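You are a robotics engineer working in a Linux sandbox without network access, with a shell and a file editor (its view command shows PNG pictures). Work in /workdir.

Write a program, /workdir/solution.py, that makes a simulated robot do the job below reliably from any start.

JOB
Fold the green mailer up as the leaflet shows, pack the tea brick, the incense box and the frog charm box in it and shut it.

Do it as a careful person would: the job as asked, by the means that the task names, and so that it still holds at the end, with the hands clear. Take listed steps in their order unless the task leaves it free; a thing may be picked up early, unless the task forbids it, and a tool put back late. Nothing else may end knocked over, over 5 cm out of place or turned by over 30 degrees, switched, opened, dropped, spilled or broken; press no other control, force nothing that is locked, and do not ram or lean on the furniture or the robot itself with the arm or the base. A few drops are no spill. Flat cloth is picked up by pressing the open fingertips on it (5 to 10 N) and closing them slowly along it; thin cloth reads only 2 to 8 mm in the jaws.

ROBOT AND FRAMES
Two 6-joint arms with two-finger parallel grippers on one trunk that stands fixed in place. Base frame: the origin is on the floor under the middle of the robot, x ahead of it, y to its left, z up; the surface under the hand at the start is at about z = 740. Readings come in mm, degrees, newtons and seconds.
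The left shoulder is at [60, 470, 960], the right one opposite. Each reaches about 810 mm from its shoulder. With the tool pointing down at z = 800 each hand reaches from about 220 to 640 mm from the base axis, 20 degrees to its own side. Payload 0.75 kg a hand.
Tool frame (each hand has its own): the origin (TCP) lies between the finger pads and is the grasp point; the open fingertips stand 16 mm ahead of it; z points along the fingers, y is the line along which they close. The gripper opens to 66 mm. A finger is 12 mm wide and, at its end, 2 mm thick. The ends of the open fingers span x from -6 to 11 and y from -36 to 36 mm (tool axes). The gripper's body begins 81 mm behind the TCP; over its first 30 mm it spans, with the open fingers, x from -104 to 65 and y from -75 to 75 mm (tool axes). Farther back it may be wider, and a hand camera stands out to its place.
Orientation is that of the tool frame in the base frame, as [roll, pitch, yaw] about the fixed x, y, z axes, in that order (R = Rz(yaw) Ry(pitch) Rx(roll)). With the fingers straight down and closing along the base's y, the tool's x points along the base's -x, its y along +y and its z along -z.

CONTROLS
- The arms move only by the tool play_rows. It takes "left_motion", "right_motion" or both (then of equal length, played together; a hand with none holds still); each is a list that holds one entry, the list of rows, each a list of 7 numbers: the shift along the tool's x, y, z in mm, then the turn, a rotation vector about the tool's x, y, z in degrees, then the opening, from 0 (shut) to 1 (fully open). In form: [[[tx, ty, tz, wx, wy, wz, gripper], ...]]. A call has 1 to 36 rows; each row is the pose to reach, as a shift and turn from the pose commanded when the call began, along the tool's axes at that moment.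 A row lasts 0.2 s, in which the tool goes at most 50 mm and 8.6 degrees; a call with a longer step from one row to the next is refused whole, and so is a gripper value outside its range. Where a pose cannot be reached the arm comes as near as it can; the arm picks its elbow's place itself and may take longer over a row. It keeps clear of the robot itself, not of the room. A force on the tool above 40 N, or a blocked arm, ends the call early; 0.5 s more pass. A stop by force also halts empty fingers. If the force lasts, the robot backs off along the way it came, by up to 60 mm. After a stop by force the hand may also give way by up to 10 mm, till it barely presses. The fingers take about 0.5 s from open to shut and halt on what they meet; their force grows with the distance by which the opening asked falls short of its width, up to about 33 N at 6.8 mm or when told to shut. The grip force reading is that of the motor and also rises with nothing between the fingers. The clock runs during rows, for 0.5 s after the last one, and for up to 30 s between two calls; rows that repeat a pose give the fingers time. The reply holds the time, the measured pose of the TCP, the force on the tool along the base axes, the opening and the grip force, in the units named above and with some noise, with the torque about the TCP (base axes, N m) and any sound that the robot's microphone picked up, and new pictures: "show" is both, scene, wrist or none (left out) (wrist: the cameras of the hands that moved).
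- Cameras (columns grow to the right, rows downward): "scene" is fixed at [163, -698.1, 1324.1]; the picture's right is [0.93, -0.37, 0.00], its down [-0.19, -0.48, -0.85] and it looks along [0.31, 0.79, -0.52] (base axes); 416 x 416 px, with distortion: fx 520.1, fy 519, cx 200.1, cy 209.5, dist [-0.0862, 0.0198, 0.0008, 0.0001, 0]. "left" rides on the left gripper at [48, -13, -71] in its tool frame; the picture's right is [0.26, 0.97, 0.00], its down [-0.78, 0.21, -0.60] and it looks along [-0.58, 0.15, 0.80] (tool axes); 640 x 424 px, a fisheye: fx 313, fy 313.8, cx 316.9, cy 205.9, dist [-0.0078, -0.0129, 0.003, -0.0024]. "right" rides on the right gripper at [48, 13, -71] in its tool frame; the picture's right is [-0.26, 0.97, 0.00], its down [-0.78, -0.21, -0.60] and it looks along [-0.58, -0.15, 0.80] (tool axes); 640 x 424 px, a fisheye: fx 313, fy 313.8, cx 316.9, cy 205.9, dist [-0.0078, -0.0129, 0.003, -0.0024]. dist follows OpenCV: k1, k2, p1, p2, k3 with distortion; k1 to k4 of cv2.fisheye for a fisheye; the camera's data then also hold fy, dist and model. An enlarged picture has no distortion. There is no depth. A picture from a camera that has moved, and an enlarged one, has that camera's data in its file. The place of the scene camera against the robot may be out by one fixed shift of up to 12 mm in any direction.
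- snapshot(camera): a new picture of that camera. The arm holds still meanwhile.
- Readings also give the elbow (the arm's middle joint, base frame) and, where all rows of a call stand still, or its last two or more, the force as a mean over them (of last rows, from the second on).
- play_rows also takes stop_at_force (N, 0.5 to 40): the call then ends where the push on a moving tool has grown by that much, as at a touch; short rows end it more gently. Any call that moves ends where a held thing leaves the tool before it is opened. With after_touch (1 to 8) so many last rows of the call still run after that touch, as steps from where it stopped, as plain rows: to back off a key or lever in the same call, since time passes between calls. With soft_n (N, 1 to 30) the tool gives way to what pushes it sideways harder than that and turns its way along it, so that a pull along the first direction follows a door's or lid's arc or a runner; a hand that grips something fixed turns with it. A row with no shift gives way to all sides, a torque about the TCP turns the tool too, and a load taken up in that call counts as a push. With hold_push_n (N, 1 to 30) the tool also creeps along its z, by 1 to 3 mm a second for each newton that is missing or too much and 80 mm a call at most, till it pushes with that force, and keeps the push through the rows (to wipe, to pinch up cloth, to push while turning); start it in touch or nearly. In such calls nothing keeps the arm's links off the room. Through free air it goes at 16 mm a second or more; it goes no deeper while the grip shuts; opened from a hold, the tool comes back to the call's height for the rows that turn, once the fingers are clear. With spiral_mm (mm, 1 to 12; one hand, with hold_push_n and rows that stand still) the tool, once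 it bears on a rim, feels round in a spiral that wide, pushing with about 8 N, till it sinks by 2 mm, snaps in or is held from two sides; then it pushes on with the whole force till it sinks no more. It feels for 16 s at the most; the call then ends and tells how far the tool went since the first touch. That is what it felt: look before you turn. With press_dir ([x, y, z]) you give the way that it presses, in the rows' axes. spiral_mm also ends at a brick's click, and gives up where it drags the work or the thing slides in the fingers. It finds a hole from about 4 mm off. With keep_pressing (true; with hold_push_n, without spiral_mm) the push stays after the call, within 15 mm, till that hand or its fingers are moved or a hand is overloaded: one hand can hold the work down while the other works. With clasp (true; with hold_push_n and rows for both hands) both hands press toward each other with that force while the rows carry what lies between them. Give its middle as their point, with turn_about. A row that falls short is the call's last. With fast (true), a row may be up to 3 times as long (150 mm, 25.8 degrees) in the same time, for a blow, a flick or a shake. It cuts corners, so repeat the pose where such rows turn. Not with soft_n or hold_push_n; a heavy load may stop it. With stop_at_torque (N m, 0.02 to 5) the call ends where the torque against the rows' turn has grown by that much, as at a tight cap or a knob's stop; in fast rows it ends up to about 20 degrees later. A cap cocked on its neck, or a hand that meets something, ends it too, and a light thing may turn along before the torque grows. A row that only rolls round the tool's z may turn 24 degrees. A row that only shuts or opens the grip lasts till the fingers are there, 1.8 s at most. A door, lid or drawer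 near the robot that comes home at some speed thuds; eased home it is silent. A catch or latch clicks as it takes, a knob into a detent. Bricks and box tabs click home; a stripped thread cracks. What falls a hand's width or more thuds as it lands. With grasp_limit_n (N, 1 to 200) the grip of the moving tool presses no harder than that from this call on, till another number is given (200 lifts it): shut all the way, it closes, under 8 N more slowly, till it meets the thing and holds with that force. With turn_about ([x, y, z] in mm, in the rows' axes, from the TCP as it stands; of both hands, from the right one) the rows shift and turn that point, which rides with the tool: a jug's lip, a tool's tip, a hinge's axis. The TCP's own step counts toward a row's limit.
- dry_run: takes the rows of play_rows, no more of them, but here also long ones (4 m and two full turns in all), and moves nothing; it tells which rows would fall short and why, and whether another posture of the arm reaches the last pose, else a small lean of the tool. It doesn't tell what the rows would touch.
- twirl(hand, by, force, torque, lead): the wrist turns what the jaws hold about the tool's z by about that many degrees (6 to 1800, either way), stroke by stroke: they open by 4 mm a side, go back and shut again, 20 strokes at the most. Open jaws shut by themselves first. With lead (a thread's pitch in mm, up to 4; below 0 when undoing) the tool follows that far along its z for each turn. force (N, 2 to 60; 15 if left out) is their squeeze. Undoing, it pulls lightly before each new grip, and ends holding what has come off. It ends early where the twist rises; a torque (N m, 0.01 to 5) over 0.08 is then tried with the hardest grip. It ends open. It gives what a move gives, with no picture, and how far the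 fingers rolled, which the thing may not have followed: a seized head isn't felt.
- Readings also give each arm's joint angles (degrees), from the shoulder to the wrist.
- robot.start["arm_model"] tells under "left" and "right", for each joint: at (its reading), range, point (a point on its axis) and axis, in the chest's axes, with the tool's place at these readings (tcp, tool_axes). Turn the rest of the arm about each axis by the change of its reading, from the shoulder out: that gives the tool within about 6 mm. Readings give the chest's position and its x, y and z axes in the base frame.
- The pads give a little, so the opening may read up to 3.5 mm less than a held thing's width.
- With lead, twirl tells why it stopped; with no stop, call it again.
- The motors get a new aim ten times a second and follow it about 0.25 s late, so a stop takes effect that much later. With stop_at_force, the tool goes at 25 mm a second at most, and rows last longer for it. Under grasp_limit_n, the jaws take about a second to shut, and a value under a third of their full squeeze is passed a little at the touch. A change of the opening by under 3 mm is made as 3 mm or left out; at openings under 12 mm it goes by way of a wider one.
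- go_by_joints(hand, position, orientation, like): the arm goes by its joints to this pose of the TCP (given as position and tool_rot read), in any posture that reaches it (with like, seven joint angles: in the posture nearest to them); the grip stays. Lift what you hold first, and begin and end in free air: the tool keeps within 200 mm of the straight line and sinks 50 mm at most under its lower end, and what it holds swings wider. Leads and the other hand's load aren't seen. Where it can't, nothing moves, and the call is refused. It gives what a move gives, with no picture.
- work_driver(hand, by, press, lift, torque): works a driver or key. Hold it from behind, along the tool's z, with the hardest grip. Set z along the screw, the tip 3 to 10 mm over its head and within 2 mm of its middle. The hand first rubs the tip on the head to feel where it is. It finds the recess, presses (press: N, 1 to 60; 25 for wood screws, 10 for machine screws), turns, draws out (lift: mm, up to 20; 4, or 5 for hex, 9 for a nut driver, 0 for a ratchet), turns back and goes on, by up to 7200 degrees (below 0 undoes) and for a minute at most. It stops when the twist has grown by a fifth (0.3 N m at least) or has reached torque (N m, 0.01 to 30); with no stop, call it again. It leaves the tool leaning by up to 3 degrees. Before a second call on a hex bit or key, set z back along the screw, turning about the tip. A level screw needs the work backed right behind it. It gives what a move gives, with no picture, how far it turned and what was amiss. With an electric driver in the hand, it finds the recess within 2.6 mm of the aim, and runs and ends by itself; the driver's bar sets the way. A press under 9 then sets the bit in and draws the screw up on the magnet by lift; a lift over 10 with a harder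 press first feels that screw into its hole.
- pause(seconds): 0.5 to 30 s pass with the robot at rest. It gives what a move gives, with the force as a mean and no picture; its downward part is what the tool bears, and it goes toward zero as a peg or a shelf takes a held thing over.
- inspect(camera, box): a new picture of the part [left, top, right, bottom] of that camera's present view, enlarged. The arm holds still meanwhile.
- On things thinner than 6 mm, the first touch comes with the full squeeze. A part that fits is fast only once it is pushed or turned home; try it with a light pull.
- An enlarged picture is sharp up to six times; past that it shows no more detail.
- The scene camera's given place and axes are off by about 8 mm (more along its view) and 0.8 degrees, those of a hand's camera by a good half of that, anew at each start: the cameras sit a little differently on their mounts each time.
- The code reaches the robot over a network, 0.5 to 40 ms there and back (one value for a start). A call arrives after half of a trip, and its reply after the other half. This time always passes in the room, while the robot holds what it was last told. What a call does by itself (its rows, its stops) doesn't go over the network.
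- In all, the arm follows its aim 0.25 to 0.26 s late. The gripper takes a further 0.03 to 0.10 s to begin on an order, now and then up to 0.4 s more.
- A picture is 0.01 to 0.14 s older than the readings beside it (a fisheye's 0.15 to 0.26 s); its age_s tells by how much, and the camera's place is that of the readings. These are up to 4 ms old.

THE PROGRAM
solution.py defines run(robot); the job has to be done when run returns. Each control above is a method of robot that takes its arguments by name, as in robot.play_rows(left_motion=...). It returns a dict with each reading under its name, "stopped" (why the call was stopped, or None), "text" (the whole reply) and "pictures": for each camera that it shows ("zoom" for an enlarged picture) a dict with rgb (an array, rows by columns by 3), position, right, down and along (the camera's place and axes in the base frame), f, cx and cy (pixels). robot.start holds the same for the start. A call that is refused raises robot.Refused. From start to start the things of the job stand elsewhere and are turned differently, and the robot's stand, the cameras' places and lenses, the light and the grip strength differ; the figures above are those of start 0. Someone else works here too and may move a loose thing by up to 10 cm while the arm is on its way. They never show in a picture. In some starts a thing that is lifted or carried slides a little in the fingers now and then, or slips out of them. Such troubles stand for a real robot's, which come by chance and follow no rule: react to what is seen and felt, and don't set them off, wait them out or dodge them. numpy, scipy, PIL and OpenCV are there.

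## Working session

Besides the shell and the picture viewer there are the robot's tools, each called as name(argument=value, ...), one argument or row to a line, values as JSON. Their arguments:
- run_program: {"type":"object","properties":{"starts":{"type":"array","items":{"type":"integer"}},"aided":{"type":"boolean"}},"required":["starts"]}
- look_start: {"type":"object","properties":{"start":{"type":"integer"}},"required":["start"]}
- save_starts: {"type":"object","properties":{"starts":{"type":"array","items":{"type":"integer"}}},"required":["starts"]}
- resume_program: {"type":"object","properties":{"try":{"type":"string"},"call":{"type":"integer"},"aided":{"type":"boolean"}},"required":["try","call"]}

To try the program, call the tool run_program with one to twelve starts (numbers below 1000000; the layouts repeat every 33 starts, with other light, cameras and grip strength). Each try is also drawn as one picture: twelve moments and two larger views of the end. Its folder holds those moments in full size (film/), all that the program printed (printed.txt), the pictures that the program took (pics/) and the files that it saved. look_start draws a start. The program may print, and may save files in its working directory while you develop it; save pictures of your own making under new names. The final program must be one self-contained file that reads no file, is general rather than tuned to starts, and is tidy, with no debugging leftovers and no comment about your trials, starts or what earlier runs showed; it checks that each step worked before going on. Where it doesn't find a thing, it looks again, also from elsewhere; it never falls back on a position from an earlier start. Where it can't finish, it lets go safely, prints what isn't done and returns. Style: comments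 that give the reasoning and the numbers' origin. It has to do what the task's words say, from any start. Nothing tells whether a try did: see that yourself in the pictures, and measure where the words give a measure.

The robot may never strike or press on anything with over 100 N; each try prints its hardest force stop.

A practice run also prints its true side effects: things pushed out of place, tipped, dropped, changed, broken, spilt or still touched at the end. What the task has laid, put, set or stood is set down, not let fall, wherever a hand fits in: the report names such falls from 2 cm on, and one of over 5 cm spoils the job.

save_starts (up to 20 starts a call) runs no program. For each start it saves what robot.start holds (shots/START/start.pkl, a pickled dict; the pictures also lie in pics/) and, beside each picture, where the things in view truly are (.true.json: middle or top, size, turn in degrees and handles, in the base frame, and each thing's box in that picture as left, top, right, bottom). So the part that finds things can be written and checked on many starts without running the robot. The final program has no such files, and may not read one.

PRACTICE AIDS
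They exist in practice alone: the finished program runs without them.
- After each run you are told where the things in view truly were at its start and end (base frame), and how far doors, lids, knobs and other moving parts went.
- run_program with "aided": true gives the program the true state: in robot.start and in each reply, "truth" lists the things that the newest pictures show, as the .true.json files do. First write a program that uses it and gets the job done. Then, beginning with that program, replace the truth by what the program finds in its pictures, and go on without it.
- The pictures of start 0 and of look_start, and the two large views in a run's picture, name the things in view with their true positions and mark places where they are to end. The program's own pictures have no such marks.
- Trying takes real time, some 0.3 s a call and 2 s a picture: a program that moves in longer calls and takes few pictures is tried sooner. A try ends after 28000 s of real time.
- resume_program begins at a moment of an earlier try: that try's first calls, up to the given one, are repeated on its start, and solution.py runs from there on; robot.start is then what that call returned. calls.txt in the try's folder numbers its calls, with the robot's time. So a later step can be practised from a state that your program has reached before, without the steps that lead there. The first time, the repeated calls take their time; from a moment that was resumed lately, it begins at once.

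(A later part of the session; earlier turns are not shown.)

```bash
cd /workdir; grep -v 'choose\|press \[' runs/102_start19/trace.txt | cut -c1-170
```

```text
380 # roll 1 stage 0 0 m 400 -2 -1 front=69 back=86 tuck=8 FE+=93 BE+=89 S+=33 FE-=93 BE-=90
391    front held at -37 207 243 miss 0.3 0.3 0.1 F 0 -0 0 gap 63.6 | oF -1 4 10 | m 401.3 2.6 -0.8 0.0 front=91 back=85 I+=35
398    ironed at -16 173 106 miss 2.3 -1.8 -0.3 F -0 1 -1 gap 0.0 | oF -1 3 11 | m 400.8 2.2 -0.7 0.0 S+=42 T+=59 I+=25
401    stood at -11 68 62 miss 0.6 3.0 0.1 F -1 8 -2 gap 64.6 | oF -2 -5 13 | m 401.4 1.6 -0.9 0.0 BE+=91 S+=90 I+=31
403    rolled at -16 64 47 miss 1.4 -2.4 4.8 F 1 1 -0 gap 48.2 | oF 0 -4 14 | m 404.4 -1.2 -2.9 0.0 T+=65 I+=60
405    over at -6 82 13 miss -1.7 -3.5 2.4 F 1 -3 0 gap 16.6 | oF 0 -3 13 | m 404.6 -1.8 -2.9 0.0 FE+=90 BE+=90 T+=70 I+=106
407 ! ['heard: click']
408    down at -6 83 11 miss -3.6 -2.0 -3.2 F 3 -5 15 gap 9.1 | oF 1 0 11 | m 404.6 -1.4 -2.9 0.0 back=88 T+=84 I+=96
421    12 at -1 83 72 miss -0.6 0.1 2.2 F -1 0 6 gap 0.0 | oF 1 -0 12 | m 404.4 -0.7 -2.2 0.0 T+=89 I+=90
423    21 at -1 83 72 miss -0.7 0.0 1.5 F 2 -2 17 gap 0.0 | oF 1 0 10 | m 404.4 -0.7 -2.2 0.0 T+=95 I+=84
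435 # rolled 1 stage 0 0 m 401 -4 -3 
```

```bash
cd /workdir/src; ./mk.sh t1.py; cp -r /workdir/src /workdir/dev/src_103; cat t1.py; df -h /workdir | tail -1; du -sh /workdir/runs
```

```text
def trial(b):
    b.survey(); b.tie()
    for i in b.items: b.true_item(i)
    b.mark('cal')
    for step in(b.make_room,b.raise_walls,b.fold_ears,b.make_sides,b.pack,b.close_lid):
        step(); b.mark(step.__name__)
/dev/vda        252G  7.7G   74G  10% /
6.1G	/workdir/runs
```

run_program(
  starts=[4,5,21,0,14,17,27,29],
  aided=true,
)

```text
start 4: the program ran to its end; ended at 2247 s after 816 calls; force stops 0; side effects: none; picture: runs/103_start4/film.png
truly, at the start (base frame, mm): green mailer middle [314.0, -37.0, 741.0], turned -107.0 degrees; tea brick middle [591.0, 302.0, 748.0], turned -176.0 degrees; green mailer inside top [318.0, -38.0, 743.0], turned -107.0 degrees; incense box middle [591.0, -298.0, 748.0], turned 76.0 degrees; frog charm box middle [505.0, -339.0, 748.0], turned -179.0 degrees; green mailer left front ear middle [266.0, 89.0, 741.0], turned to -0.0 degrees (shut 90.0, open 0.0); green mailer right inner wall middle [257.0, -224.0, 741.0], turned to -0.0 degrees (shut 90.0, open 0.0); green mailer right wall top middle [268.0, -189.0, 741.0], turned to -0.0 degrees (shut 90.0, open 0.0); green mailer right back ear middle [362.0, -164.0, 741.0], turned to 0.0 degrees (shut 90.0, open 0.0); green mailer left outer wall middle [350.0, 79.0, 741.0], turned to -0.0 degrees (shut 90.0, open 0.0); green mailer right outer wall middle [278.0, -154.0, 741.0], turned to -0.0 degrees (shut 90.0, open 0.0); green mailer left wall top middle [360.0, 115.0, 741.0], turned to -0.0 degrees (shut 90.0, open 0.0); green mailer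 front wall middle [234.0, -13.0, 741.0], turned to 0.0 degrees (shut 90.0, open 0.0); green mailer right lid wing middle [443.0, -183.0, 741.0], turned to 0.0 degrees (shut 90.0, open 0.0); green mailer left inner wall middle [371.0, 149.0, 741.0], turned to -0.0 degrees (shut 90.0, open 0.0); green mailer left back ear middle [424.0, 41.0, 741.0], turned to 0.0 degrees (shut 90.0, open 0.0)
truly, at the end (base frame, mm): green mailer right wall top middle [399.0, -78.0, 808.0], turned to 94.0 degrees (shut 90.0, open 0.0); green mailer left wall top middle [398.0, 92.0, 808.0], turned to 94.0 degrees (shut 90.0, open 0.0); green mailer right outer wall middle [399.0, -82.0, 775.0], turned to 89.6 degrees (shut 90.0, open 0.0); green mailer right lid wing middle [401.0, -68.0, 782.0], turned to 94.6 degrees (shut 90.0, open 0.0); green mailer right inner wall middle [399.0, -74.0, 775.0], turned to 85.4 degrees (shut 90.0, open 0.0); green mailer left outer wall middle [398.0, 96.0, 775.0], turned to 89.6 degrees (shut 90.0, open 0.0); green mailer left lid wing middle [400.0, 83.0, 782.0], turned to 91.7 degrees (shut 90.0, open 0.0); green mailer left inner wall middle [398.0, 88.0, 775.0], turned to 85.3 degrees (shut 90.0, open 0.0); green mailer lid middle [399.0, 7.0, 806.0], turned to 91.4 degrees (shut 90.0, open 0.0); green mailer front wall middle [347.0, 7.0, 775.0], turned to 89.2 degrees (shut 90.0, open 0.0); green mailer tuck flap middle [350.0, 7.0, 774.0], turned to 88.3 degrees (shut 90.0, open 0.0); green mailer back wall middle [448.0, 7.0, 775.0], turned to 91.1 degrees (shut 90.0, open 0.0); small yellow cup middle [360.0, -500.0, 759.0], turned -90.0 degrees; white mug lid middle [345.0, 490.0, 755.0], turned -90.0 degrees; small teal cup middle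 [450.0, -500.0, 759.0], turned -90.0 degrees; small white cup middle [540.0, -500.0, 759.0], turned -90.0 degrees
truly, parts that move: green mailer left front ear turns from 90 (shut) to 0 (open) degrees: -0 at the start, -28.1 to 171.9 on the way, 89.4 at the end; green mailer right inner wall turns from 90 (shut) to 0 (open) degrees: -0 at the start, -0 to 112.1 on the way, 85.4 at the end; green mailer right wall top turns from 90 (shut) to 0 (open) degrees: -0 at the start, -0.1 to 110.1 on the way, 94 at the end; green mailer right back ear turns from 90 (shut) to 0 (open) degrees: 0 at the start, -34.1 to 168.7 on the way, 89.5 at the end; green mailer left outer wall turns from 90 (shut) to 0 (open) degrees: -0 at the start, -0.1 to 90.4 on the way, 89.6 at the end; green mailer right outer wall turns from 90 (shut) to 0 (open) degrees: -0 at the start, -0 to 90.4 on the way, 89.6 at the end; green mailer left wall top turns from 90 (shut) to 0 (open) degrees: -0 at the start, -0.2 to 109.8 on the way, 94 at the end; green mailer front wall turns from 90 (shut) to 0 (open) degrees: 0 at the start, 0 to 149.1 on the way, 89.2 at the end
END 816 2246.6

start 5: the program ran to its end; ended at 2142 s after 763 calls; force stops 0; side effects: none; picture: runs/103_start5/film.png
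truly, at the start (base frame, mm): green mailer middle [309.0, 30.0, 741.0], turned -84.0 degrees; tea brick middle [446.0, 246.0, 748.0], turned 71.0 degrees; green mailer inside top [313.0, 30.0, 743.0], turned -84.0 degrees; incense box middle [415.0, -252.0, 748.0], turned -166.0 degrees; frog charm box middle [293.0, -269.0, 748.0], turned 23.0 degrees; green mailer right inner wall middle [328.0, -164.0, 741.0], turned to -0.0 degrees (shut 90.0, open 0.0); green mailer right wall top middle [324.0, -128.0, 741.0], turned to -0.0 degrees (shut 90.0, open 0.0); green mailer right outer wall middle [321.0, -92.0, 741.0], turned to -0.0 degrees (shut 90.0, open 0.0); green mailer right back ear middle [401.0, -69.0, 741.0], turned to 0.0 degrees (shut 90.0, open 0.0); green mailer left back ear middle [380.0, 145.0, 741.0], turned to 0.0 degrees (shut 90.0, open 0.0); green mailer left outer wall middle [296.0, 151.0, 741.0], turned to -0.0 degrees (shut 90.0, open 0.0); green mailer back wall middle [392.0, 38.0, 741.0], turned to -0.0 degrees (shut 90.0, open 0.0); green mailer left wall top middle [293.0, 188.0, 741.0], turned to -0.0 degrees (shut 90.0, open 0.0); green mailer right front ear middle [237.0, -85.0, 741.0], turned to -0.0 degrees (shut 90.0, open 0.0); green mailer right lid wing middle [484.0, -55.0, 741.0], turned to 0.0 degrees (shut 90.0, open 0.0); green mailer left front ear middle [216.0, 128.0, 741.0], turned to -0.0 degrees (shut 90.0, open 0.0)
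truly, at the end (base frame, mm): green mailer middle [404.0, -2.0, 741.0], turned -95.0 degrees; green mailer left wall top middle [412.0, 83.0, 808.0], turned to 93.0 degrees (shut 90.0, open 0.0); green mailer right wall top middle [396.0, -86.0, 808.0], turned to 93.7 degrees (shut 90.0, open 0.0); green mailer left outer wall middle [412.0, 87.0, 775.0], turned to 89.6 degrees (shut 90.0, open 0.0); green mailer right outer wall middle [395.0, -90.0, 775.0], turned to 89.6 degrees (shut 90.0, open 0.0); green mailer left lid wing middle [413.0, 73.0, 782.0], turned to 93.9 degrees (shut 90.0, open 0.0); green mailer left inner wall middle [411.0, 79.0, 776.0], turned to 86.4 degrees (shut 90.0, open 0.0); green mailer right lid wing middle [399.0, -77.0, 782.0], turned to 94.2 degrees (shut 90.0, open 0.0); green mailer right inner wall middle [396.0, -83.0, 775.0], turned to 85.7 degrees (shut 90.0, open 0.0); green mailer lid middle [404.0, -2.0, 806.0], turned to 91.4 degrees (shut 90.0, open 0.0); green mailer front wall middle [353.0, 3.0, 775.0], turned to 89.2 degrees (shut 90.0, open 0.0); green mailer tuck flap middle [356.0, 3.0, 774.0], turned to 88.3 degrees (shut 90.0, open 0.0); green mailer back wall middle [453.0, -6.0, 775.0], turned to 91.1 degrees (shut 90.0, open 0.0); small teal cup middle [400.0, -450.0, 759.0], turned -90.0 degrees; small yellow cup middle [310.0, -450.0, 759.0], turned -90.0 degrees; small white cup middle [490.0, -450.0, 759.0], turned -90.0 degrees
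truly, parts that move: green mailer right inner wall turns from 90 (shut) to 0 (open) degrees: -0 at the start, -0 to 112 on the way, 85.7 at the end; green mailer right wall top turns from 90 (shut) to 0 (open) degrees: -0 at the start, -0.2 to 101.2 on the way, 93.7 at the end; green mailer right outer wall turns from 90 (shut) to 0 (open) degrees: -0 at the start, -0 to 90.4 on the way, 89.6 at the end; green mailer right back ear turns from 90 (shut) to 0 (open) degrees: 0 at the start, -33.4 to 164.8 on the way, 89.5 at the end; green mailer left back ear turns from 90 (shut) to 0 (open) degrees: 0 at the start, -33.4 to 171.6 on the way, 89.4 at the end; green mailer left outer wall turns from 90 (shut) to 0 (open) degrees: -0 at the start, -0 to 90.5 on the way, 89.6 at the end; green mailer back wall turns from 90 (shut) to 0 (open) degrees: -0 at the start, -0 to 150.4 on the way, 91.1 at the end; green mailer left wall top turns from 90 (shut) to 0 (open) degrees: -0 at the start, -0.2 to 95 on the way, 93 at the end
END 763 2141.4

start 21: the program ran to its end; ended at 2172 s after 761 calls; force stops 0; side effects: none; picture: runs/103_start21/film.png
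truly, at the start (base frame, mm): green mailer middle [312.0, 101.0, 741.0], turned -119.0 degrees; tea brick middle [530.0, 280.0, 748.0], turned 147.0 degrees; green mailer inside top [315.0, 99.0, 743.0], turned -119.0 degrees; incense box middle [390.0, -233.0, 748.0], turned -118.0 degrees; frog charm box middle [506.0, -216.0, 748.0], turned -59.0 degrees; green mailer left wall top middle [388.0, 241.0, 741.0], turned to -0.0 degrees (shut 90.0, open 0.0); green mailer left back ear middle [436.0, 156.0, 741.0], turned to 0.0 degrees (shut 90.0, open 0.0); green mailer left outer wall middle [370.0, 208.0, 741.0], turned to -0.0 degrees (shut 90.0, open 0.0); green mailer left inner wall middle [405.0, 272.0, 741.0], turned to -0.0 degrees (shut 90.0, open 0.0); green mailer left lid wing middle [506.0, 111.0, 741.0], turned to 0.0 degrees (shut 90.0, open 0.0); green mailer left front ear middle [291.0, 235.0, 741.0], turned to -0.0 degrees (shut 90.0, open 0.0); green mailer back wall middle [385.0, 61.0, 741.0], turned to -0.0 degrees (shut 90.0, open 0.0); green mailer lid middle [458.0, 21.0, 741.0], turned to -0.0 degrees (shut 90.0, open 0.0); green mailer front wall middle [238.0, 142.0, 741.0], turned to 0.0 degrees (shut 90.0, open 0.0); green mailer right lid wing middle [408.0, -67.0, 741.0], turned to 0.0 degrees (shut 90.0, open 0.0); green mailer right back ear middle [332.0, -32.0, 741.0], turned to 0.0 degrees (shut 90.0, open 0.0)
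truly, at the end (base frame, mm): green mailer left wall top middle [407.0, 86.0, 808.0], turned to 93.5 degrees (shut 90.0, open 0.0); green mailer right wall top middle [414.0, -84.0, 808.0], turned to 93.9 degrees (shut 90.0, open 0.0); green mailer right front ear middle [385.0, -85.0, 774.0], turned to 89.5 degrees (shut 90.0, open 0.0); green mailer left outer wall middle [407.0, 90.0, 775.0], turned to 89.6 degrees (shut 90.0, open 0.0); green mailer right outer wall middle [414.0, -87.0, 775.0], turned to 89.6 degrees (shut 90.0, open 0.0); green mailer left lid wing middle [410.0, 77.0, 782.0], turned to 92.9 degrees (shut 90.0, open 0.0); green mailer right lid wing middle [415.0, -74.0, 782.0], turned to 95.1 degrees (shut 90.0, open 0.0); green mailer left inner wall middle [407.0, 82.0, 775.0], turned to 85.9 degrees (shut 90.0, open 0.0); green mailer right inner wall middle [414.0, -80.0, 775.0], turned to 85.5 degrees (shut 90.0, open 0.0); green mailer lid middle [411.0, 1.0, 806.0], turned to 91.4 degrees (shut 90.0, open 0.0); green mailer front wall middle [360.0, -1.0, 775.0], turned to 89.3 degrees (shut 90.0, open 0.0); green mailer tuck flap middle [363.0, -1.0, 774.0], turned to 88.2 degrees (shut 90.0, open 0.0); green mailer back wall middle [460.0, 3.0, 775.0], turned to 91.1 degrees (shut 90.0, open 0.0); small yellow cup middle [310.0, -450.0, 759.0], turned -90.0 degrees; small teal cup middle [400.0, -450.0, 759.0], turned -90.0 degrees; small white cup middle [490.0, -450.0, 759.0], turned -90.0 degrees
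truly, parts that move: green mailer left wall top turns from 90 (shut) to 0 (open) degrees: -0 at the start, -0.5 to 99.1 on the way, 93.5 at the end; green mailer left back ear turns from 90 (shut) to 0 (open) degrees: 0 at the start, -35.1 to 170.6 on the way, 89.5 at the end; green mailer left outer wall turns from 90 (shut) to 0 (open) degrees: -0 at the start, -0.1 to 90.4 on the way, 89.6 at the end; green mailer left inner wall turns from 90 (shut) to 0 (open) degrees: -0 at the start, -0 to 111.7 on the way, 85.9 at the end; green mailer left lid wing turns from 90 (shut) to 0 (open) degrees: 0 at the start, -0.3 to 165.3 on the way, 92.9 at the end; green mailer left front ear turns from 90 (shut) to 0 (open) degrees: -0 at the start, -29.8 to 172 on the way, 89.4 at the end; green mailer back wall turns from 90 (shut) to 0 (open) degrees: -0 at the start, -0 to 150.9 on the way, 91.1 at the end; green mailer lid turns from 90 (shut) to 0 (open) degrees: -0 at the start, -1.4 to 91.5 on the way, 91.4 at the end
END 761 2171.6

start 0: the program ran to its end; ended at 2186 s after 776 calls; force stops 0; side effects: none; picture: runs/103_start0/film.png
truly, at the start (base frame, mm): green mailer middle [309.0, 25.0, 741.0], turned -65.0 degrees; tea brick middle [473.0, 244.0, 748.0], turned -164.0 degrees; green mailer inside top [313.0, 27.0, 743.0], turned -65.0 degrees; incense box middle [494.0, -119.0, 748.0], turned 6.0 degrees; frog charm box middle [559.0, -213.0, 748.0], turned 26.0 degrees; green mailer right inner wall middle [390.0, -152.0, 741.0], turned to -0.0 degrees (shut 90.0, open 0.0); green mailer right wall top middle [375.0, -119.0, 741.0], turned to -0.0 degrees (shut 90.0, open 0.0); green mailer right outer wall middle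 [360.0, -86.0, 741.0], turned to -0.0 degrees (shut 90.0, open 0.0); green mailer left back ear middle [340.0, 157.0, 741.0], turned to 0.0 degrees (shut 90.0, open 0.0); green mailer left outer wall middle [258.0, 136.0, 741.0], turned to -0.0 degrees (shut 90.0, open 0.0); green mailer back wall middle [386.0, 60.0, 741.0], turned to -0.0 degrees (shut 90.0, open 0.0); green mailer right front ear middle [279.0, -107.0, 741.0], turned to -0.0 degrees (shut 90.0, open 0.0); green mailer left wall top middle [243.0, 169.0, 741.0], turned to -0.0 degrees (shut 90.0, open 0.0); green mailer left lid wing middle [418.0, 186.0, 741.0], turned to 0.0 degrees (shut 90.0, open 0.0); green mailer right back ear middle [429.0, -38.0, 741.0], turned to 0.0 degrees (shut 90.0, open 0.0); green mailer lid middle [461.0, 94.0, 741.0], turned to -0.0 degrees (shut 90.0, open 0.0)
truly, at the end (base frame, mm): green mailer middle [415.0, 0.0, 741.0], turned -101.0 degrees; green mailer right wall top middle [399.0, -83.0, 809.0], turned to 89.4 degrees (shut 90.0, open 0.0); green mailer left wall top middle [432.0, 84.0, 808.0], turned to 91.1 degrees (shut 90.0, open 0.0); green mailer right outer wall middle [399.0, -87.0, 775.0], turned to 89.6 degrees (shut 90.0, open 0.0); green mailer right lid wing middle [403.0, -74.0, 782.0], turned to 93.8 degrees (shut 90.0, open 0.0); green mailer right front ear middle [371.0, -78.0, 774.0], turned to 89.8 degrees (shut 90.0, open 0.0); green mailer right inner wall middle [400.0, -80.0, 776.0], turned to 90.0 degrees (shut 90.0, open 0.0); green mailer left outer wall middle [432.0, 87.0, 775.0], turned to 89.6 degrees (shut 90.0, open 0.0); green mailer left lid wing middle [432.0, 76.0, 782.0], turned to 89.1 degrees (shut 90.0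, open 0.0); green mailer left inner wall middle [431.0, 80.0, 776.0], turned to 88.3 degrees (shut 90.0, open 0.0); green mailer lid middle [416.0, 0.0, 807.0], turned to 91.2 degrees (shut 90.0, open 0.0); green mailer front wall middle [365.0, 10.0, 775.0], turned to 89.2 degrees (shut 90.0, open 0.0); green mailer tuck flap middle [368.0, 9.0, 775.0], turned to 88.4 degrees (shut 90.0, open 0.0); green mailer back wall middle [464.0, -9.0, 775.0], turned to 91.1 degrees (shut 90.0, open 0.0); small yellow cup middle [360.0, -450.0, 759.0], turned -90.0 degrees; small teal cup middle [450.0, -450.0, 759.0], turned -90.0 degrees
truly, parts that move: green mailer right inner wall turns from 90 (shut) to 0 (open) degrees: -0 at the start, -0 to 111.4 on the way, 90 at the end; green mailer right wall top turns from 90 (shut) to 0 (open) degrees: -0 at the start, -0.6 to 98.5 on the way, 89.4 at the end; green mailer right outer wall turns from 90 (shut) to 0 (open) degrees: -0 at the start, -0.1 to 90.4 on the way, 89.6 at the end; green mailer left back ear turns from 90 (shut) to 0 (open) degrees: 0 at the start, -36.9 to 171.5 on the way, 89.4 at the end; green mailer left outer wall turns from 90 (shut) to 0 (open) degrees: -0 at the start, -0 to 90.4 on the way, 89.6 at the end; green mailer back wall turns from 90 (shut) to 0 (open) degrees: -0 at the start, -0 to 151.4 on the way, 91.1 at the end; green mailer right front ear turns from 90 (shut) to 0 (open) degrees: -0 at the start, -28.5 to 172 on the way, 89.8 at the end; green mailer left wall top turns from 90 (shut) to 0 (open) degrees: -0 at the start, -0.5 to 103.1 on the way, 91.1 at the end
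END 776 2185.6

start 14: the program ran to its end; ended at 2405 s after 869 calls; force stops 0; side effects: none; picture: runs/103_start14/film.png
truly, at the start (base frame, mm): green mailer middle [336.0, 28.0, 741.0], turned -83.0 degrees; tea brick middle [613.0, 257.0, 748.0], turned -56.0 degrees; green mailer inside top [340.0, 29.0, 743.0], turned -83.0 degrees; incense box middle [611.0, -247.0, 748.0], turned 165.0 degrees; frog charm box middle [409.0, -309.0, 748.0], turned 163.0 degrees; green mailer left outer wall middle [320.0, 149.0, 741.0], turned to -0.0 degrees (shut 90.0, open 0.0); green mailer left wall top middle [316.0, 186.0, 741.0], turned to -0.0 degrees (shut 90.0, open 0.0); green mailer left back ear middle [404.0, 145.0, 741.0], turned to 0.0 degrees (shut 90.0, open 0.0); green mailer left inner wall middle [311.0, 221.0, 741.0], turned to -0.0 degrees (shut 90.0, open 0.0); green mailer left front ear middle [240.0, 124.0, 741.0], turned to -0.0 degrees (shut 90.0, open 0.0); green mailer back wall middle [420.0, 39.0, 741.0], turned to -0.0 degrees (shut 90.0, open 0.0); green mailer front wall middle [253.0, 17.0, 741.0], turned to 0.0 degrees (shut 90.0, open 0.0); green mailer left lid wing middle [487.0, 150.0, 741.0], turned to 0.0 degrees (shut 90.0, open 0.0); green mailer right inner wall middle [361.0, -165.0, 741.0], turned to -0.0 degrees (shut 90.0, open 0.0); green mailer right wall top middle [357.0, -129.0, 741.0], turned to -0.0 degrees (shut 90.0, open 0.0); green mailer lid middle [501.0, 50.0, 741.0], turned to -0.0 degrees (shut 90.0, open 0.0)
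truly, at the end (base frame, mm): green mailer middle [415.0, -1.0, 741.0], turned -94.0 degrees; tea brick middle [419.0, -34.0, 751.0], turned -138.0 degrees; green mailer right wall top middle [410.0, -86.0, 808.0], turned to 91.8 degrees (shut 90.0, open 0.0); green mailer left wall top middle [420.0, 84.0, 808.0], turned to 93.7 degrees (shut 90.0, open 0.0); green mailer left lid wing middle [416.0, 76.0, 797.0], turned to 89.1 degrees (shut 90.0, open 0.0); green mailer right lid wing middle [407.0, -76.0, 797.0], turned to 94.1 degrees (shut 90.0, open 0.0); green mailer left front ear middle [392.0, 86.0, 774.0], turned to 89.5 degrees (shut 90.0, open 0.0); green mailer right outer wall middle [409.0, -90.0, 775.0], turned to 89.6 degrees (shut 90.0, open 0.0); green mailer left outer wall middle [420.0, 87.0, 775.0], turned to 89.6 degrees (shut 90.0, open 0.0); green mailer right front ear middle [381.0, -84.0, 774.0], turned to 89.5 degrees (shut 90.0, open 0.0); green mailer right inner wall middle [410.0, -82.0, 776.0], turned to 87.6 degrees (shut 90.0, open 0.0); green mailer lid middle [417.0, -1.0, 821.0], turned to 74.7 degrees (shut 90.0, open 0.0); green mailer tuck flap middle [368.0, 2.0, 803.0], turned to 101.9 degrees (shut 90.0, open 0.0); green mailer front wall middle [364.0, 2.0, 775.0], turned to 89.4 degrees (shut 90.0, open 0.0); green mailer back wall middle [465.0, -4.0, 775.0], turned to 91.0 degrees (shut 90.0, open 0.0); white mug lid middle [345.0, 490.0, 755.0], turned -90.0 degrees
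truly, parts that move: green mailer left outer wall turns from 90 (shut) to 0 (open) degrees: -0 at the start, -0 to 90.5 on the way, 89.6 at the end; green mailer left wall top turns from 90 (shut) to 0 (open) degrees: -0 at the start, -0.3 to 95.9 on the way, 93.7 at the end; green mailer left back ear turns from 90 (shut) to 0 (open) degrees: 0 at the start, -30.4 to 167 on the way, 89.5 at the end; green mailer left inner wall turns from 90 (shut) to 0 (open) degrees: -0 at the start, -0 to 114.4 on the way, 85.7 at the end; green mailer left front ear turns from 90 (shut) to 0 (open) degrees: -0 at the start, -23.3 to 172 on the way, 89.5 at the end; green mailer back wall turns from 90 (shut) to 0 (open) degrees: -0 at the start, -0 to 149.6 on the way, 91 at the end; green mailer front wall turns from 90 (shut) to 0 (open) degrees: 0 at the start, 0 to 147.2 on the way, 89.4 at the end; green mailer left lid wing turns from 90 (shut) to 0 (open) degrees: 0 at the start, 0 to 168.9 on the way, 89.1 at the end
END 869 2405.2

start 17: the program ran to its end; ended at 1994 s after 716 calls; force stops 0; side effects: none; picture: runs/103_start17/film.png
truly, at the start (base frame, mm): green mailer middle [382.0, -42.0, 741.0], turned -116.0 degrees; tea brick middle [390.0, 269.0, 748.0], turned 23.0 degrees; green mailer inside top [385.0, -43.0, 743.0], turned -116.0 degrees; incense box middle [407.0, -294.0, 748.0], turned 151.0 degrees; frog charm box middle [547.0, -289.0, 748.0], turned -166.0 degrees; green mailer right lid wing middle [486.0, -206.0, 741.0], turned to 0.0 degrees (shut 90.0, open 0.0); green mailer right back ear middle [409.0, -174.0, 741.0], turned to 0.0 degrees (shut 90.0, open 0.0); green mailer right wall top middle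 [312.0, -184.0, 741.0], turned to -0.0 degrees (shut 90.0, open 0.0); green mailer right outer wall middle [328.0, -151.0, 741.0], turned to -0.0 degrees (shut 90.0, open 0.0); green mailer right inner wall middle [296.0, -217.0, 741.0], turned to -0.0 degrees (shut 90.0, open 0.0); green mailer lid middle [531.0, -115.0, 741.0], turned to -0.0 degrees (shut 90.0, open 0.0); green mailer back wall middle [457.0, -79.0, 741.0], turned to -0.0 degrees (shut 90.0, open 0.0); green mailer left front ear middle [355.0, 91.0, 741.0], turned to -0.0 degrees (shut 90.0, open 0.0); green mailer tuck flap middle [602.0, -149.0, 741.0], turned to -0.0 degrees (shut 90.0, open 0.0); green mailer front wall middle [307.0, -5.0, 741.0], turned to 0.0 degrees (shut 90.0, open 0.0); green mailer left outer wall middle [435.0, 68.0, 741.0], turned to -0.0 degrees (shut 90.0, open 0.0)
truly, at the end (base frame, mm): green mailer left wall top middle [399.0, 94.0, 808.0], turned to 93.7 degrees (shut 90.0, open 0.0); green mailer right wall top middle [397.0, -77.0, 808.0], turned to 94.0 degrees (shut 90.0, open 0.0); green mailer left outer wall middle [400.0, 97.0, 775.0], turned to 89.6 degrees (shut 90.0, open 0.0); green mailer right outer wall middle [397.0, -80.0, 775.0], turned to 89.6 degrees (shut 90.0, open 0.0); green mailer left lid wing middle [401.0, 85.0, 782.0], turned to 92.2 degrees (shut 90.0, open 0.0); green mailer left inner wall middle [399.0, 90.0, 775.0], turned to 85.7 degrees (shut 90.0, open 0.0); green mailer right lid wing middle [400.0, -67.0, 782.0], turned to 93.0 degrees (shut 90.0, open 0.0); green mailer right inner wall middle [398.0, -73.0, 775.0], turned to 85.3 degrees (shut 90.0, open 0.0); green mailer lid middle [399.0, 9.0, 806.0], turned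 to 91.4 degrees (shut 90.0, open 0.0); green mailer front wall middle [348.0, 9.0, 775.0], turned to 89.3 degrees (shut 90.0, open 0.0); green mailer tuck flap middle [351.0, 9.0, 774.0], turned to 88.2 degrees (shut 90.0, open 0.0); green mailer back wall middle [448.0, 8.0, 775.0], turned to 91.1 degrees (shut 90.0, open 0.0); white mug lid middle [395.0, 440.0, 755.0], turned -90.0 degrees; steel infuser middle [395.0, 530.0, 760.0], turned -90.0 degrees; clear cover middle [540.0, 515.0, 796.0], turned -90.0 degrees; small yellow cup middle [410.0, -550.0, 759.0], turned -90.0 degrees
truly, parts that move: green mailer right lid wing turns from 90 (shut) to 0 (open) degrees: 0 at the start, 0 to 171.7 on the way, 93 at the end; green mailer right back ear turns from 90 (shut) to 0 (open) degrees: 0 at the start, -29.8 to 168.1 on the way, 89.5 at the end; green mailer right wall top turns from 90 (shut) to 0 (open) degrees: -0 at the start, -0.5 to 109.3 on the way, 94 at the end; green mailer right outer wall turns from 90 (shut) to 0 (open) degrees: -0 at the start, -0 to 90.4 on the way, 89.6 at the end; green mailer right inner wall turns from 90 (shut) to 0 (open) degrees: -0 at the start, -0 to 112.2 on the way, 85.3 at the end; green mailer lid turns from 90 (shut) to 0 (open) degrees: -0 at the start, -1.9 to 91.5 on the way, 91.4 at the end; green mailer back wall turns from 90 (shut) to 0 (open) degrees: -0 at the start, -0 to 149.4 on the way, 91.1 at the end; green mailer left front ear turns from 90 (shut) to 0 (open) degrees: -0 at the start, -26 to 172 on the way, 89.4 at the end
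END 716 1994.3

start 27: the program ran to its end; ended at 2022 s after 723 calls; force stops 0; side effects: none; picture: runs/103_start27/film.png
truly, at the start (base frame, mm): green mailer middle [345.0, -12.0, 741.0], turned -78.0 degrees; tea brick middle [569.0, 204.0, 748.0], turned 139.0 degrees; green mailer inside top [349.0, -11.0, 743.0], turned -78.0 degrees; incense box middle [384.0, -419.0, 748.0], turned 80.0 degrees; frog charm box middle [473.0, -331.0, 748.0], turned -123.0 degrees; green mailer right inner wall middle [387.0, -202.0, 741.0], turned to -0.0 degrees (shut 90.0, open 0.0); green mailer left front ear middle [242.0, 75.0, 741.0], turned to -0.0 degrees (shut 90.0, open 0.0); green mailer right wall top middle [379.0, -167.0, 741.0], turned to -0.0 degrees (shut 90.0, open 0.0); green mailer front wall middle [263.0, -30.0, 741.0], turned to 0.0 degrees (shut 90.0, open 0.0); green mailer left outer wall middle [319.0, 107.0, 741.0], turned to -0.0 degrees (shut 90.0, open 0.0); green mailer left wall top middle [311.0, 143.0, 741.0], turned to -0.0 degrees (shut 90.0, open 0.0); green mailer right outer wall middle [371.0, -131.0, 741.0], turned to -0.0 degrees (shut 90.0, open 0.0); green mailer right front ear middle [287.0, -134.0, 741.0], turned to -0.0 degrees (shut 90.0, open 0.0); green mailer left back ear middle [403.0, 110.0, 741.0], turned to 0.0 degrees (shut 90.0, open 0.0); green mailer left inner wall middle [304.0, 178.0, 741.0], turned to -0.0 degrees (shut 90.0, open 0.0); green mailer back wall middle [427.0, 6.0, 741.0], turned to -0.0 degrees (shut 90.0, open 0.0)
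truly, at the end (base frame, mm): green mailer right wall top middle [398.0, -87.0, 808.0], turned to 93.8 degrees (shut 90.0, open 0.0); green mailer left wall top middle [397.0, 83.0, 808.0], turned to 93.9 degrees (shut 90.0, open 0.0); green mailer right outer wall middle [398.0, -91.0, 775.0], turned to 89.6 degrees (shut 90.0, open 0.0); green mailer right lid wing middle [400.0, -78.0, 782.0], turned to 91.2 degrees (shut 90.0, open 0.0); green mailer left outer wall middle [397.0, 87.0, 775.0], turned to 89.6 degrees (shut 90.0, open 0.0); green mailer right inner wall middle [398.0, -83.0, 775.0], turned to 85.6 degrees (shut 90.0, open 0.0); green mailer left lid wing middle [399.0, 73.0, 782.0], turned to 94.0 degrees (shut 90.0, open 0.0); green mailer left inner wall middle [397.0, 79.0, 775.0], turned to 85.5 degrees (shut 90.0, open 0.0); green mailer lid middle [398.0, -2.0, 806.0], turned to 91.4 degrees (shut 90.0, open 0.0); green mailer front wall middle [347.0, -2.0, 775.0], turned to 89.3 degrees (shut 90.0, open 0.0); green mailer tuck flap middle [350.0, -2.0, 774.0], turned to 88.2 degrees (shut 90.0, open 0.0); green mailer back wall middle [448.0, -2.0, 775.0], turned to 91.1 degrees (shut 90.0, open 0.0); white mug lid middle [345.0, 440.0, 755.0], turned -90.0 degrees; clear cover middle [490.0, 515.0, 796.0], turned -90.0 degrees; steel infuser middle [345.0, 530.0, 760.0], turned -90.0 degrees; small yellow cup middle [360.0, -550.0, 759.0], turned -90.0 degrees
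truly, parts that move: green mailer right inner wall turns from 90 (shut) to 0 (open) degrees: -0 at the start, -0 to 114.5 on the way, 85.6 at the end; green mailer left front ear turns from 90 (shut) to 0 (open) degrees: -0 at the start, -30.6 to 172 on the way, 89.4 at the end; green mailer right wall top turns from 90 (shut) to 0 (open) degrees: -0 at the start, -0.2 to 107.5 on the way, 93.8 at the end; green mailer front wall turns from 90 (shut) to 0 (open) degrees: 0 at the start, 0 to 149.8 on the way, 89.3 at the end; green mailer left outer wall turns from 90 (shut) to 0 (open) degrees: -0 at the start, -0 to 90.5 on the way, 89.6 at the end; green mailer left wall top turns from 90 (shut) to 0 (open) degrees: -0 at the start, -0.1 to 111.3 on the way, 93.9 at the end; green mailer right outer wall turns from 90 (shut) to 0 (open) degrees: -0 at the start, -0.1 to 90.4 on the way, 89.6 at the end; green mailer right front ear turns from 90 (shut) to 0 (open) degrees: -0 at the start, -30.6 to 172 on the way, 89.5 at the end
END 723 2022.4

start 29: the program ran to its end; ended at 2253 s after 810 calls; force stops 1, the hardest at 40 N; side effects: none; picture: runs/103_start29/film.png
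truly, at the start (base frame, mm): green mailer middle [355.0, -64.0, 741.0], turned -130.0 degrees; tea brick middle [488.0, 185.0, 748.0], turned 100.0 degrees; green mailer inside top [358.0, -67.0, 743.0], turned -130.0 degrees; incense box middle [417.0, -330.0, 748.0], turned 8.0 degrees; frog charm box middle [538.0, -345.0, 748.0], turned -56.0 degrees; green mailer left front ear middle [360.0, 71.0, 741.0], turned to -0.0 degrees (shut 90.0, open 0.0); green mailer left outer wall middle [433.0, 29.0, 741.0], turned to -0.0 degrees (shut 90.0, open 0.0); green mailer front wall middle [291.0, -10.0, 741.0], turned to 0.0 degrees (shut 90.0, open 0.0); green mailer left wall top middle [457.0, 58.0, 741.0], turned to -0.0 degrees (shut 90.0, open 0.0); green mailer right lid wing middle [417.0, -248.0, 741.0], turned to 0.0 degrees (shut 90.0, open 0.0); green mailer left inner wall middle [480.0, 85.0, 741.0], turned to -0.0 degrees (shut 90.0, open 0.0); green mailer right back ear middle [350.0, -199.0, 741.0], turned to 0.0 degrees (shut 90.0, open 0.0); green mailer left back ear middle [487.0, -35.0, 741.0], turned to 0.0 degrees (shut 90.0, open 0.0); green mailer tuck flap middle [543.0, -221.0, 741.0], turned to -0.0 degrees (shut 90.0, open 0.0); green mailer lid middle [483.0, -171.0, 741.0], turned to -0.0 degrees (shut 90.0, open 0.0); green mailer back wall middle [420.0, -118.0, 741.0], turned to -0.0 degrees (shut 90.0, open 0.0)
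truly, at the end (base frame, mm): green mailer middle [400.0, 6.0, 741.0], turned -92.0 degrees; green mailer right wall top middle [397.0, -79.0, 808.0], turned to 93.8 degrees (shut 90.0, open 0.0); green mailer left wall top middle [404.0, 91.0, 808.0], turned to 94.1 degrees (shut 90.0, open 0.0); green mailer right lid wing middle [393.0, -69.0, 798.0], turned to 94.7 degrees (shut 90.0, open 0.0); green mailer left lid wing middle [400.0, 83.0, 798.0], turned to 90.2 degrees (shut 90.0, open 0.0); green mailer right outer wall middle [397.0, -83.0, 775.0], turned to 89.6 degrees (shut 90.0, open 0.0); green mailer right front ear middle [369.0, -78.0, 773.0], turned to 89.5 degrees (shut 90.0, open 0.0); green mailer right inner wall middle [397.0, -76.0, 775.0], turned to 85.6 degrees (shut 90.0, open 0.0); green mailer left outer wall middle [404.0, 94.0, 775.0], turned to 89.6 degrees (shut 90.0, open 0.0); green mailer left front ear middle [376.0, 92.0, 773.0], turned to 89.6 degrees (shut 90.0, open 0.0); green mailer lid middle [403.0, 6.0, 822.0], turned to 72.9 degrees (shut 90.0, open 0.0); green mailer tuck flap middle [355.0, 8.0, 805.0], turned to 103.4 degrees (shut 90.0, open 0.0); green mailer front wall middle [350.0, 8.0, 775.0], turned to 90.2 degrees (shut 90.0, open 0.0); white mug lid middle [345.0, 440.0, 755.0], turned -90.0 degrees; clear cover middle [490.0, 515.0, 796.0], turned -90.0 degrees; steel infuser middle [345.0, 530.0, 760.0], turned -90.0 degrees
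truly, parts that move: green mailer left front ear turns from 90 (shut) to 0 (open) degrees: -0 at the start, -28.8 to 172 on the way, 89.6 at the end; green mailer left outer wall turns from 90 (shut) to 0 (open) degrees: -0 at the start, -0.1 to 90.4 on the way, 89.6 at the end; green mailer front wall turns from 90 (shut) to 0 (open) degrees: 0 at the start, 0 to 149.4 on the way, 90.2 at the end; green mailer left wall top turns from 90 (shut) to 0 (open) degrees: -0 at the start, -0.5 to 111.4 on the way, 94.1 at the end; green mailer right lid wing turns from 90 (shut) to 0 (open) degrees: 0 at the start, 0 to 172 on the way, 94.7 at the end; green mailer left inner wall turns from 90 (shut) to 0 (open) degrees: -0 at the start, -0 to 100.6 on the way, 85.3 at the end; green mailer right back ear turns from 90 (shut) to 0 (open) degrees: 0 at the start, -28.8 to 172 on the way, 89.5 at the end; green mailer left back ear turns from 90 (shut) to 0 (open) degrees: 0 at the start, -28.8 to 172 on the way, 89.4 at the end
END 810 2252.6
```

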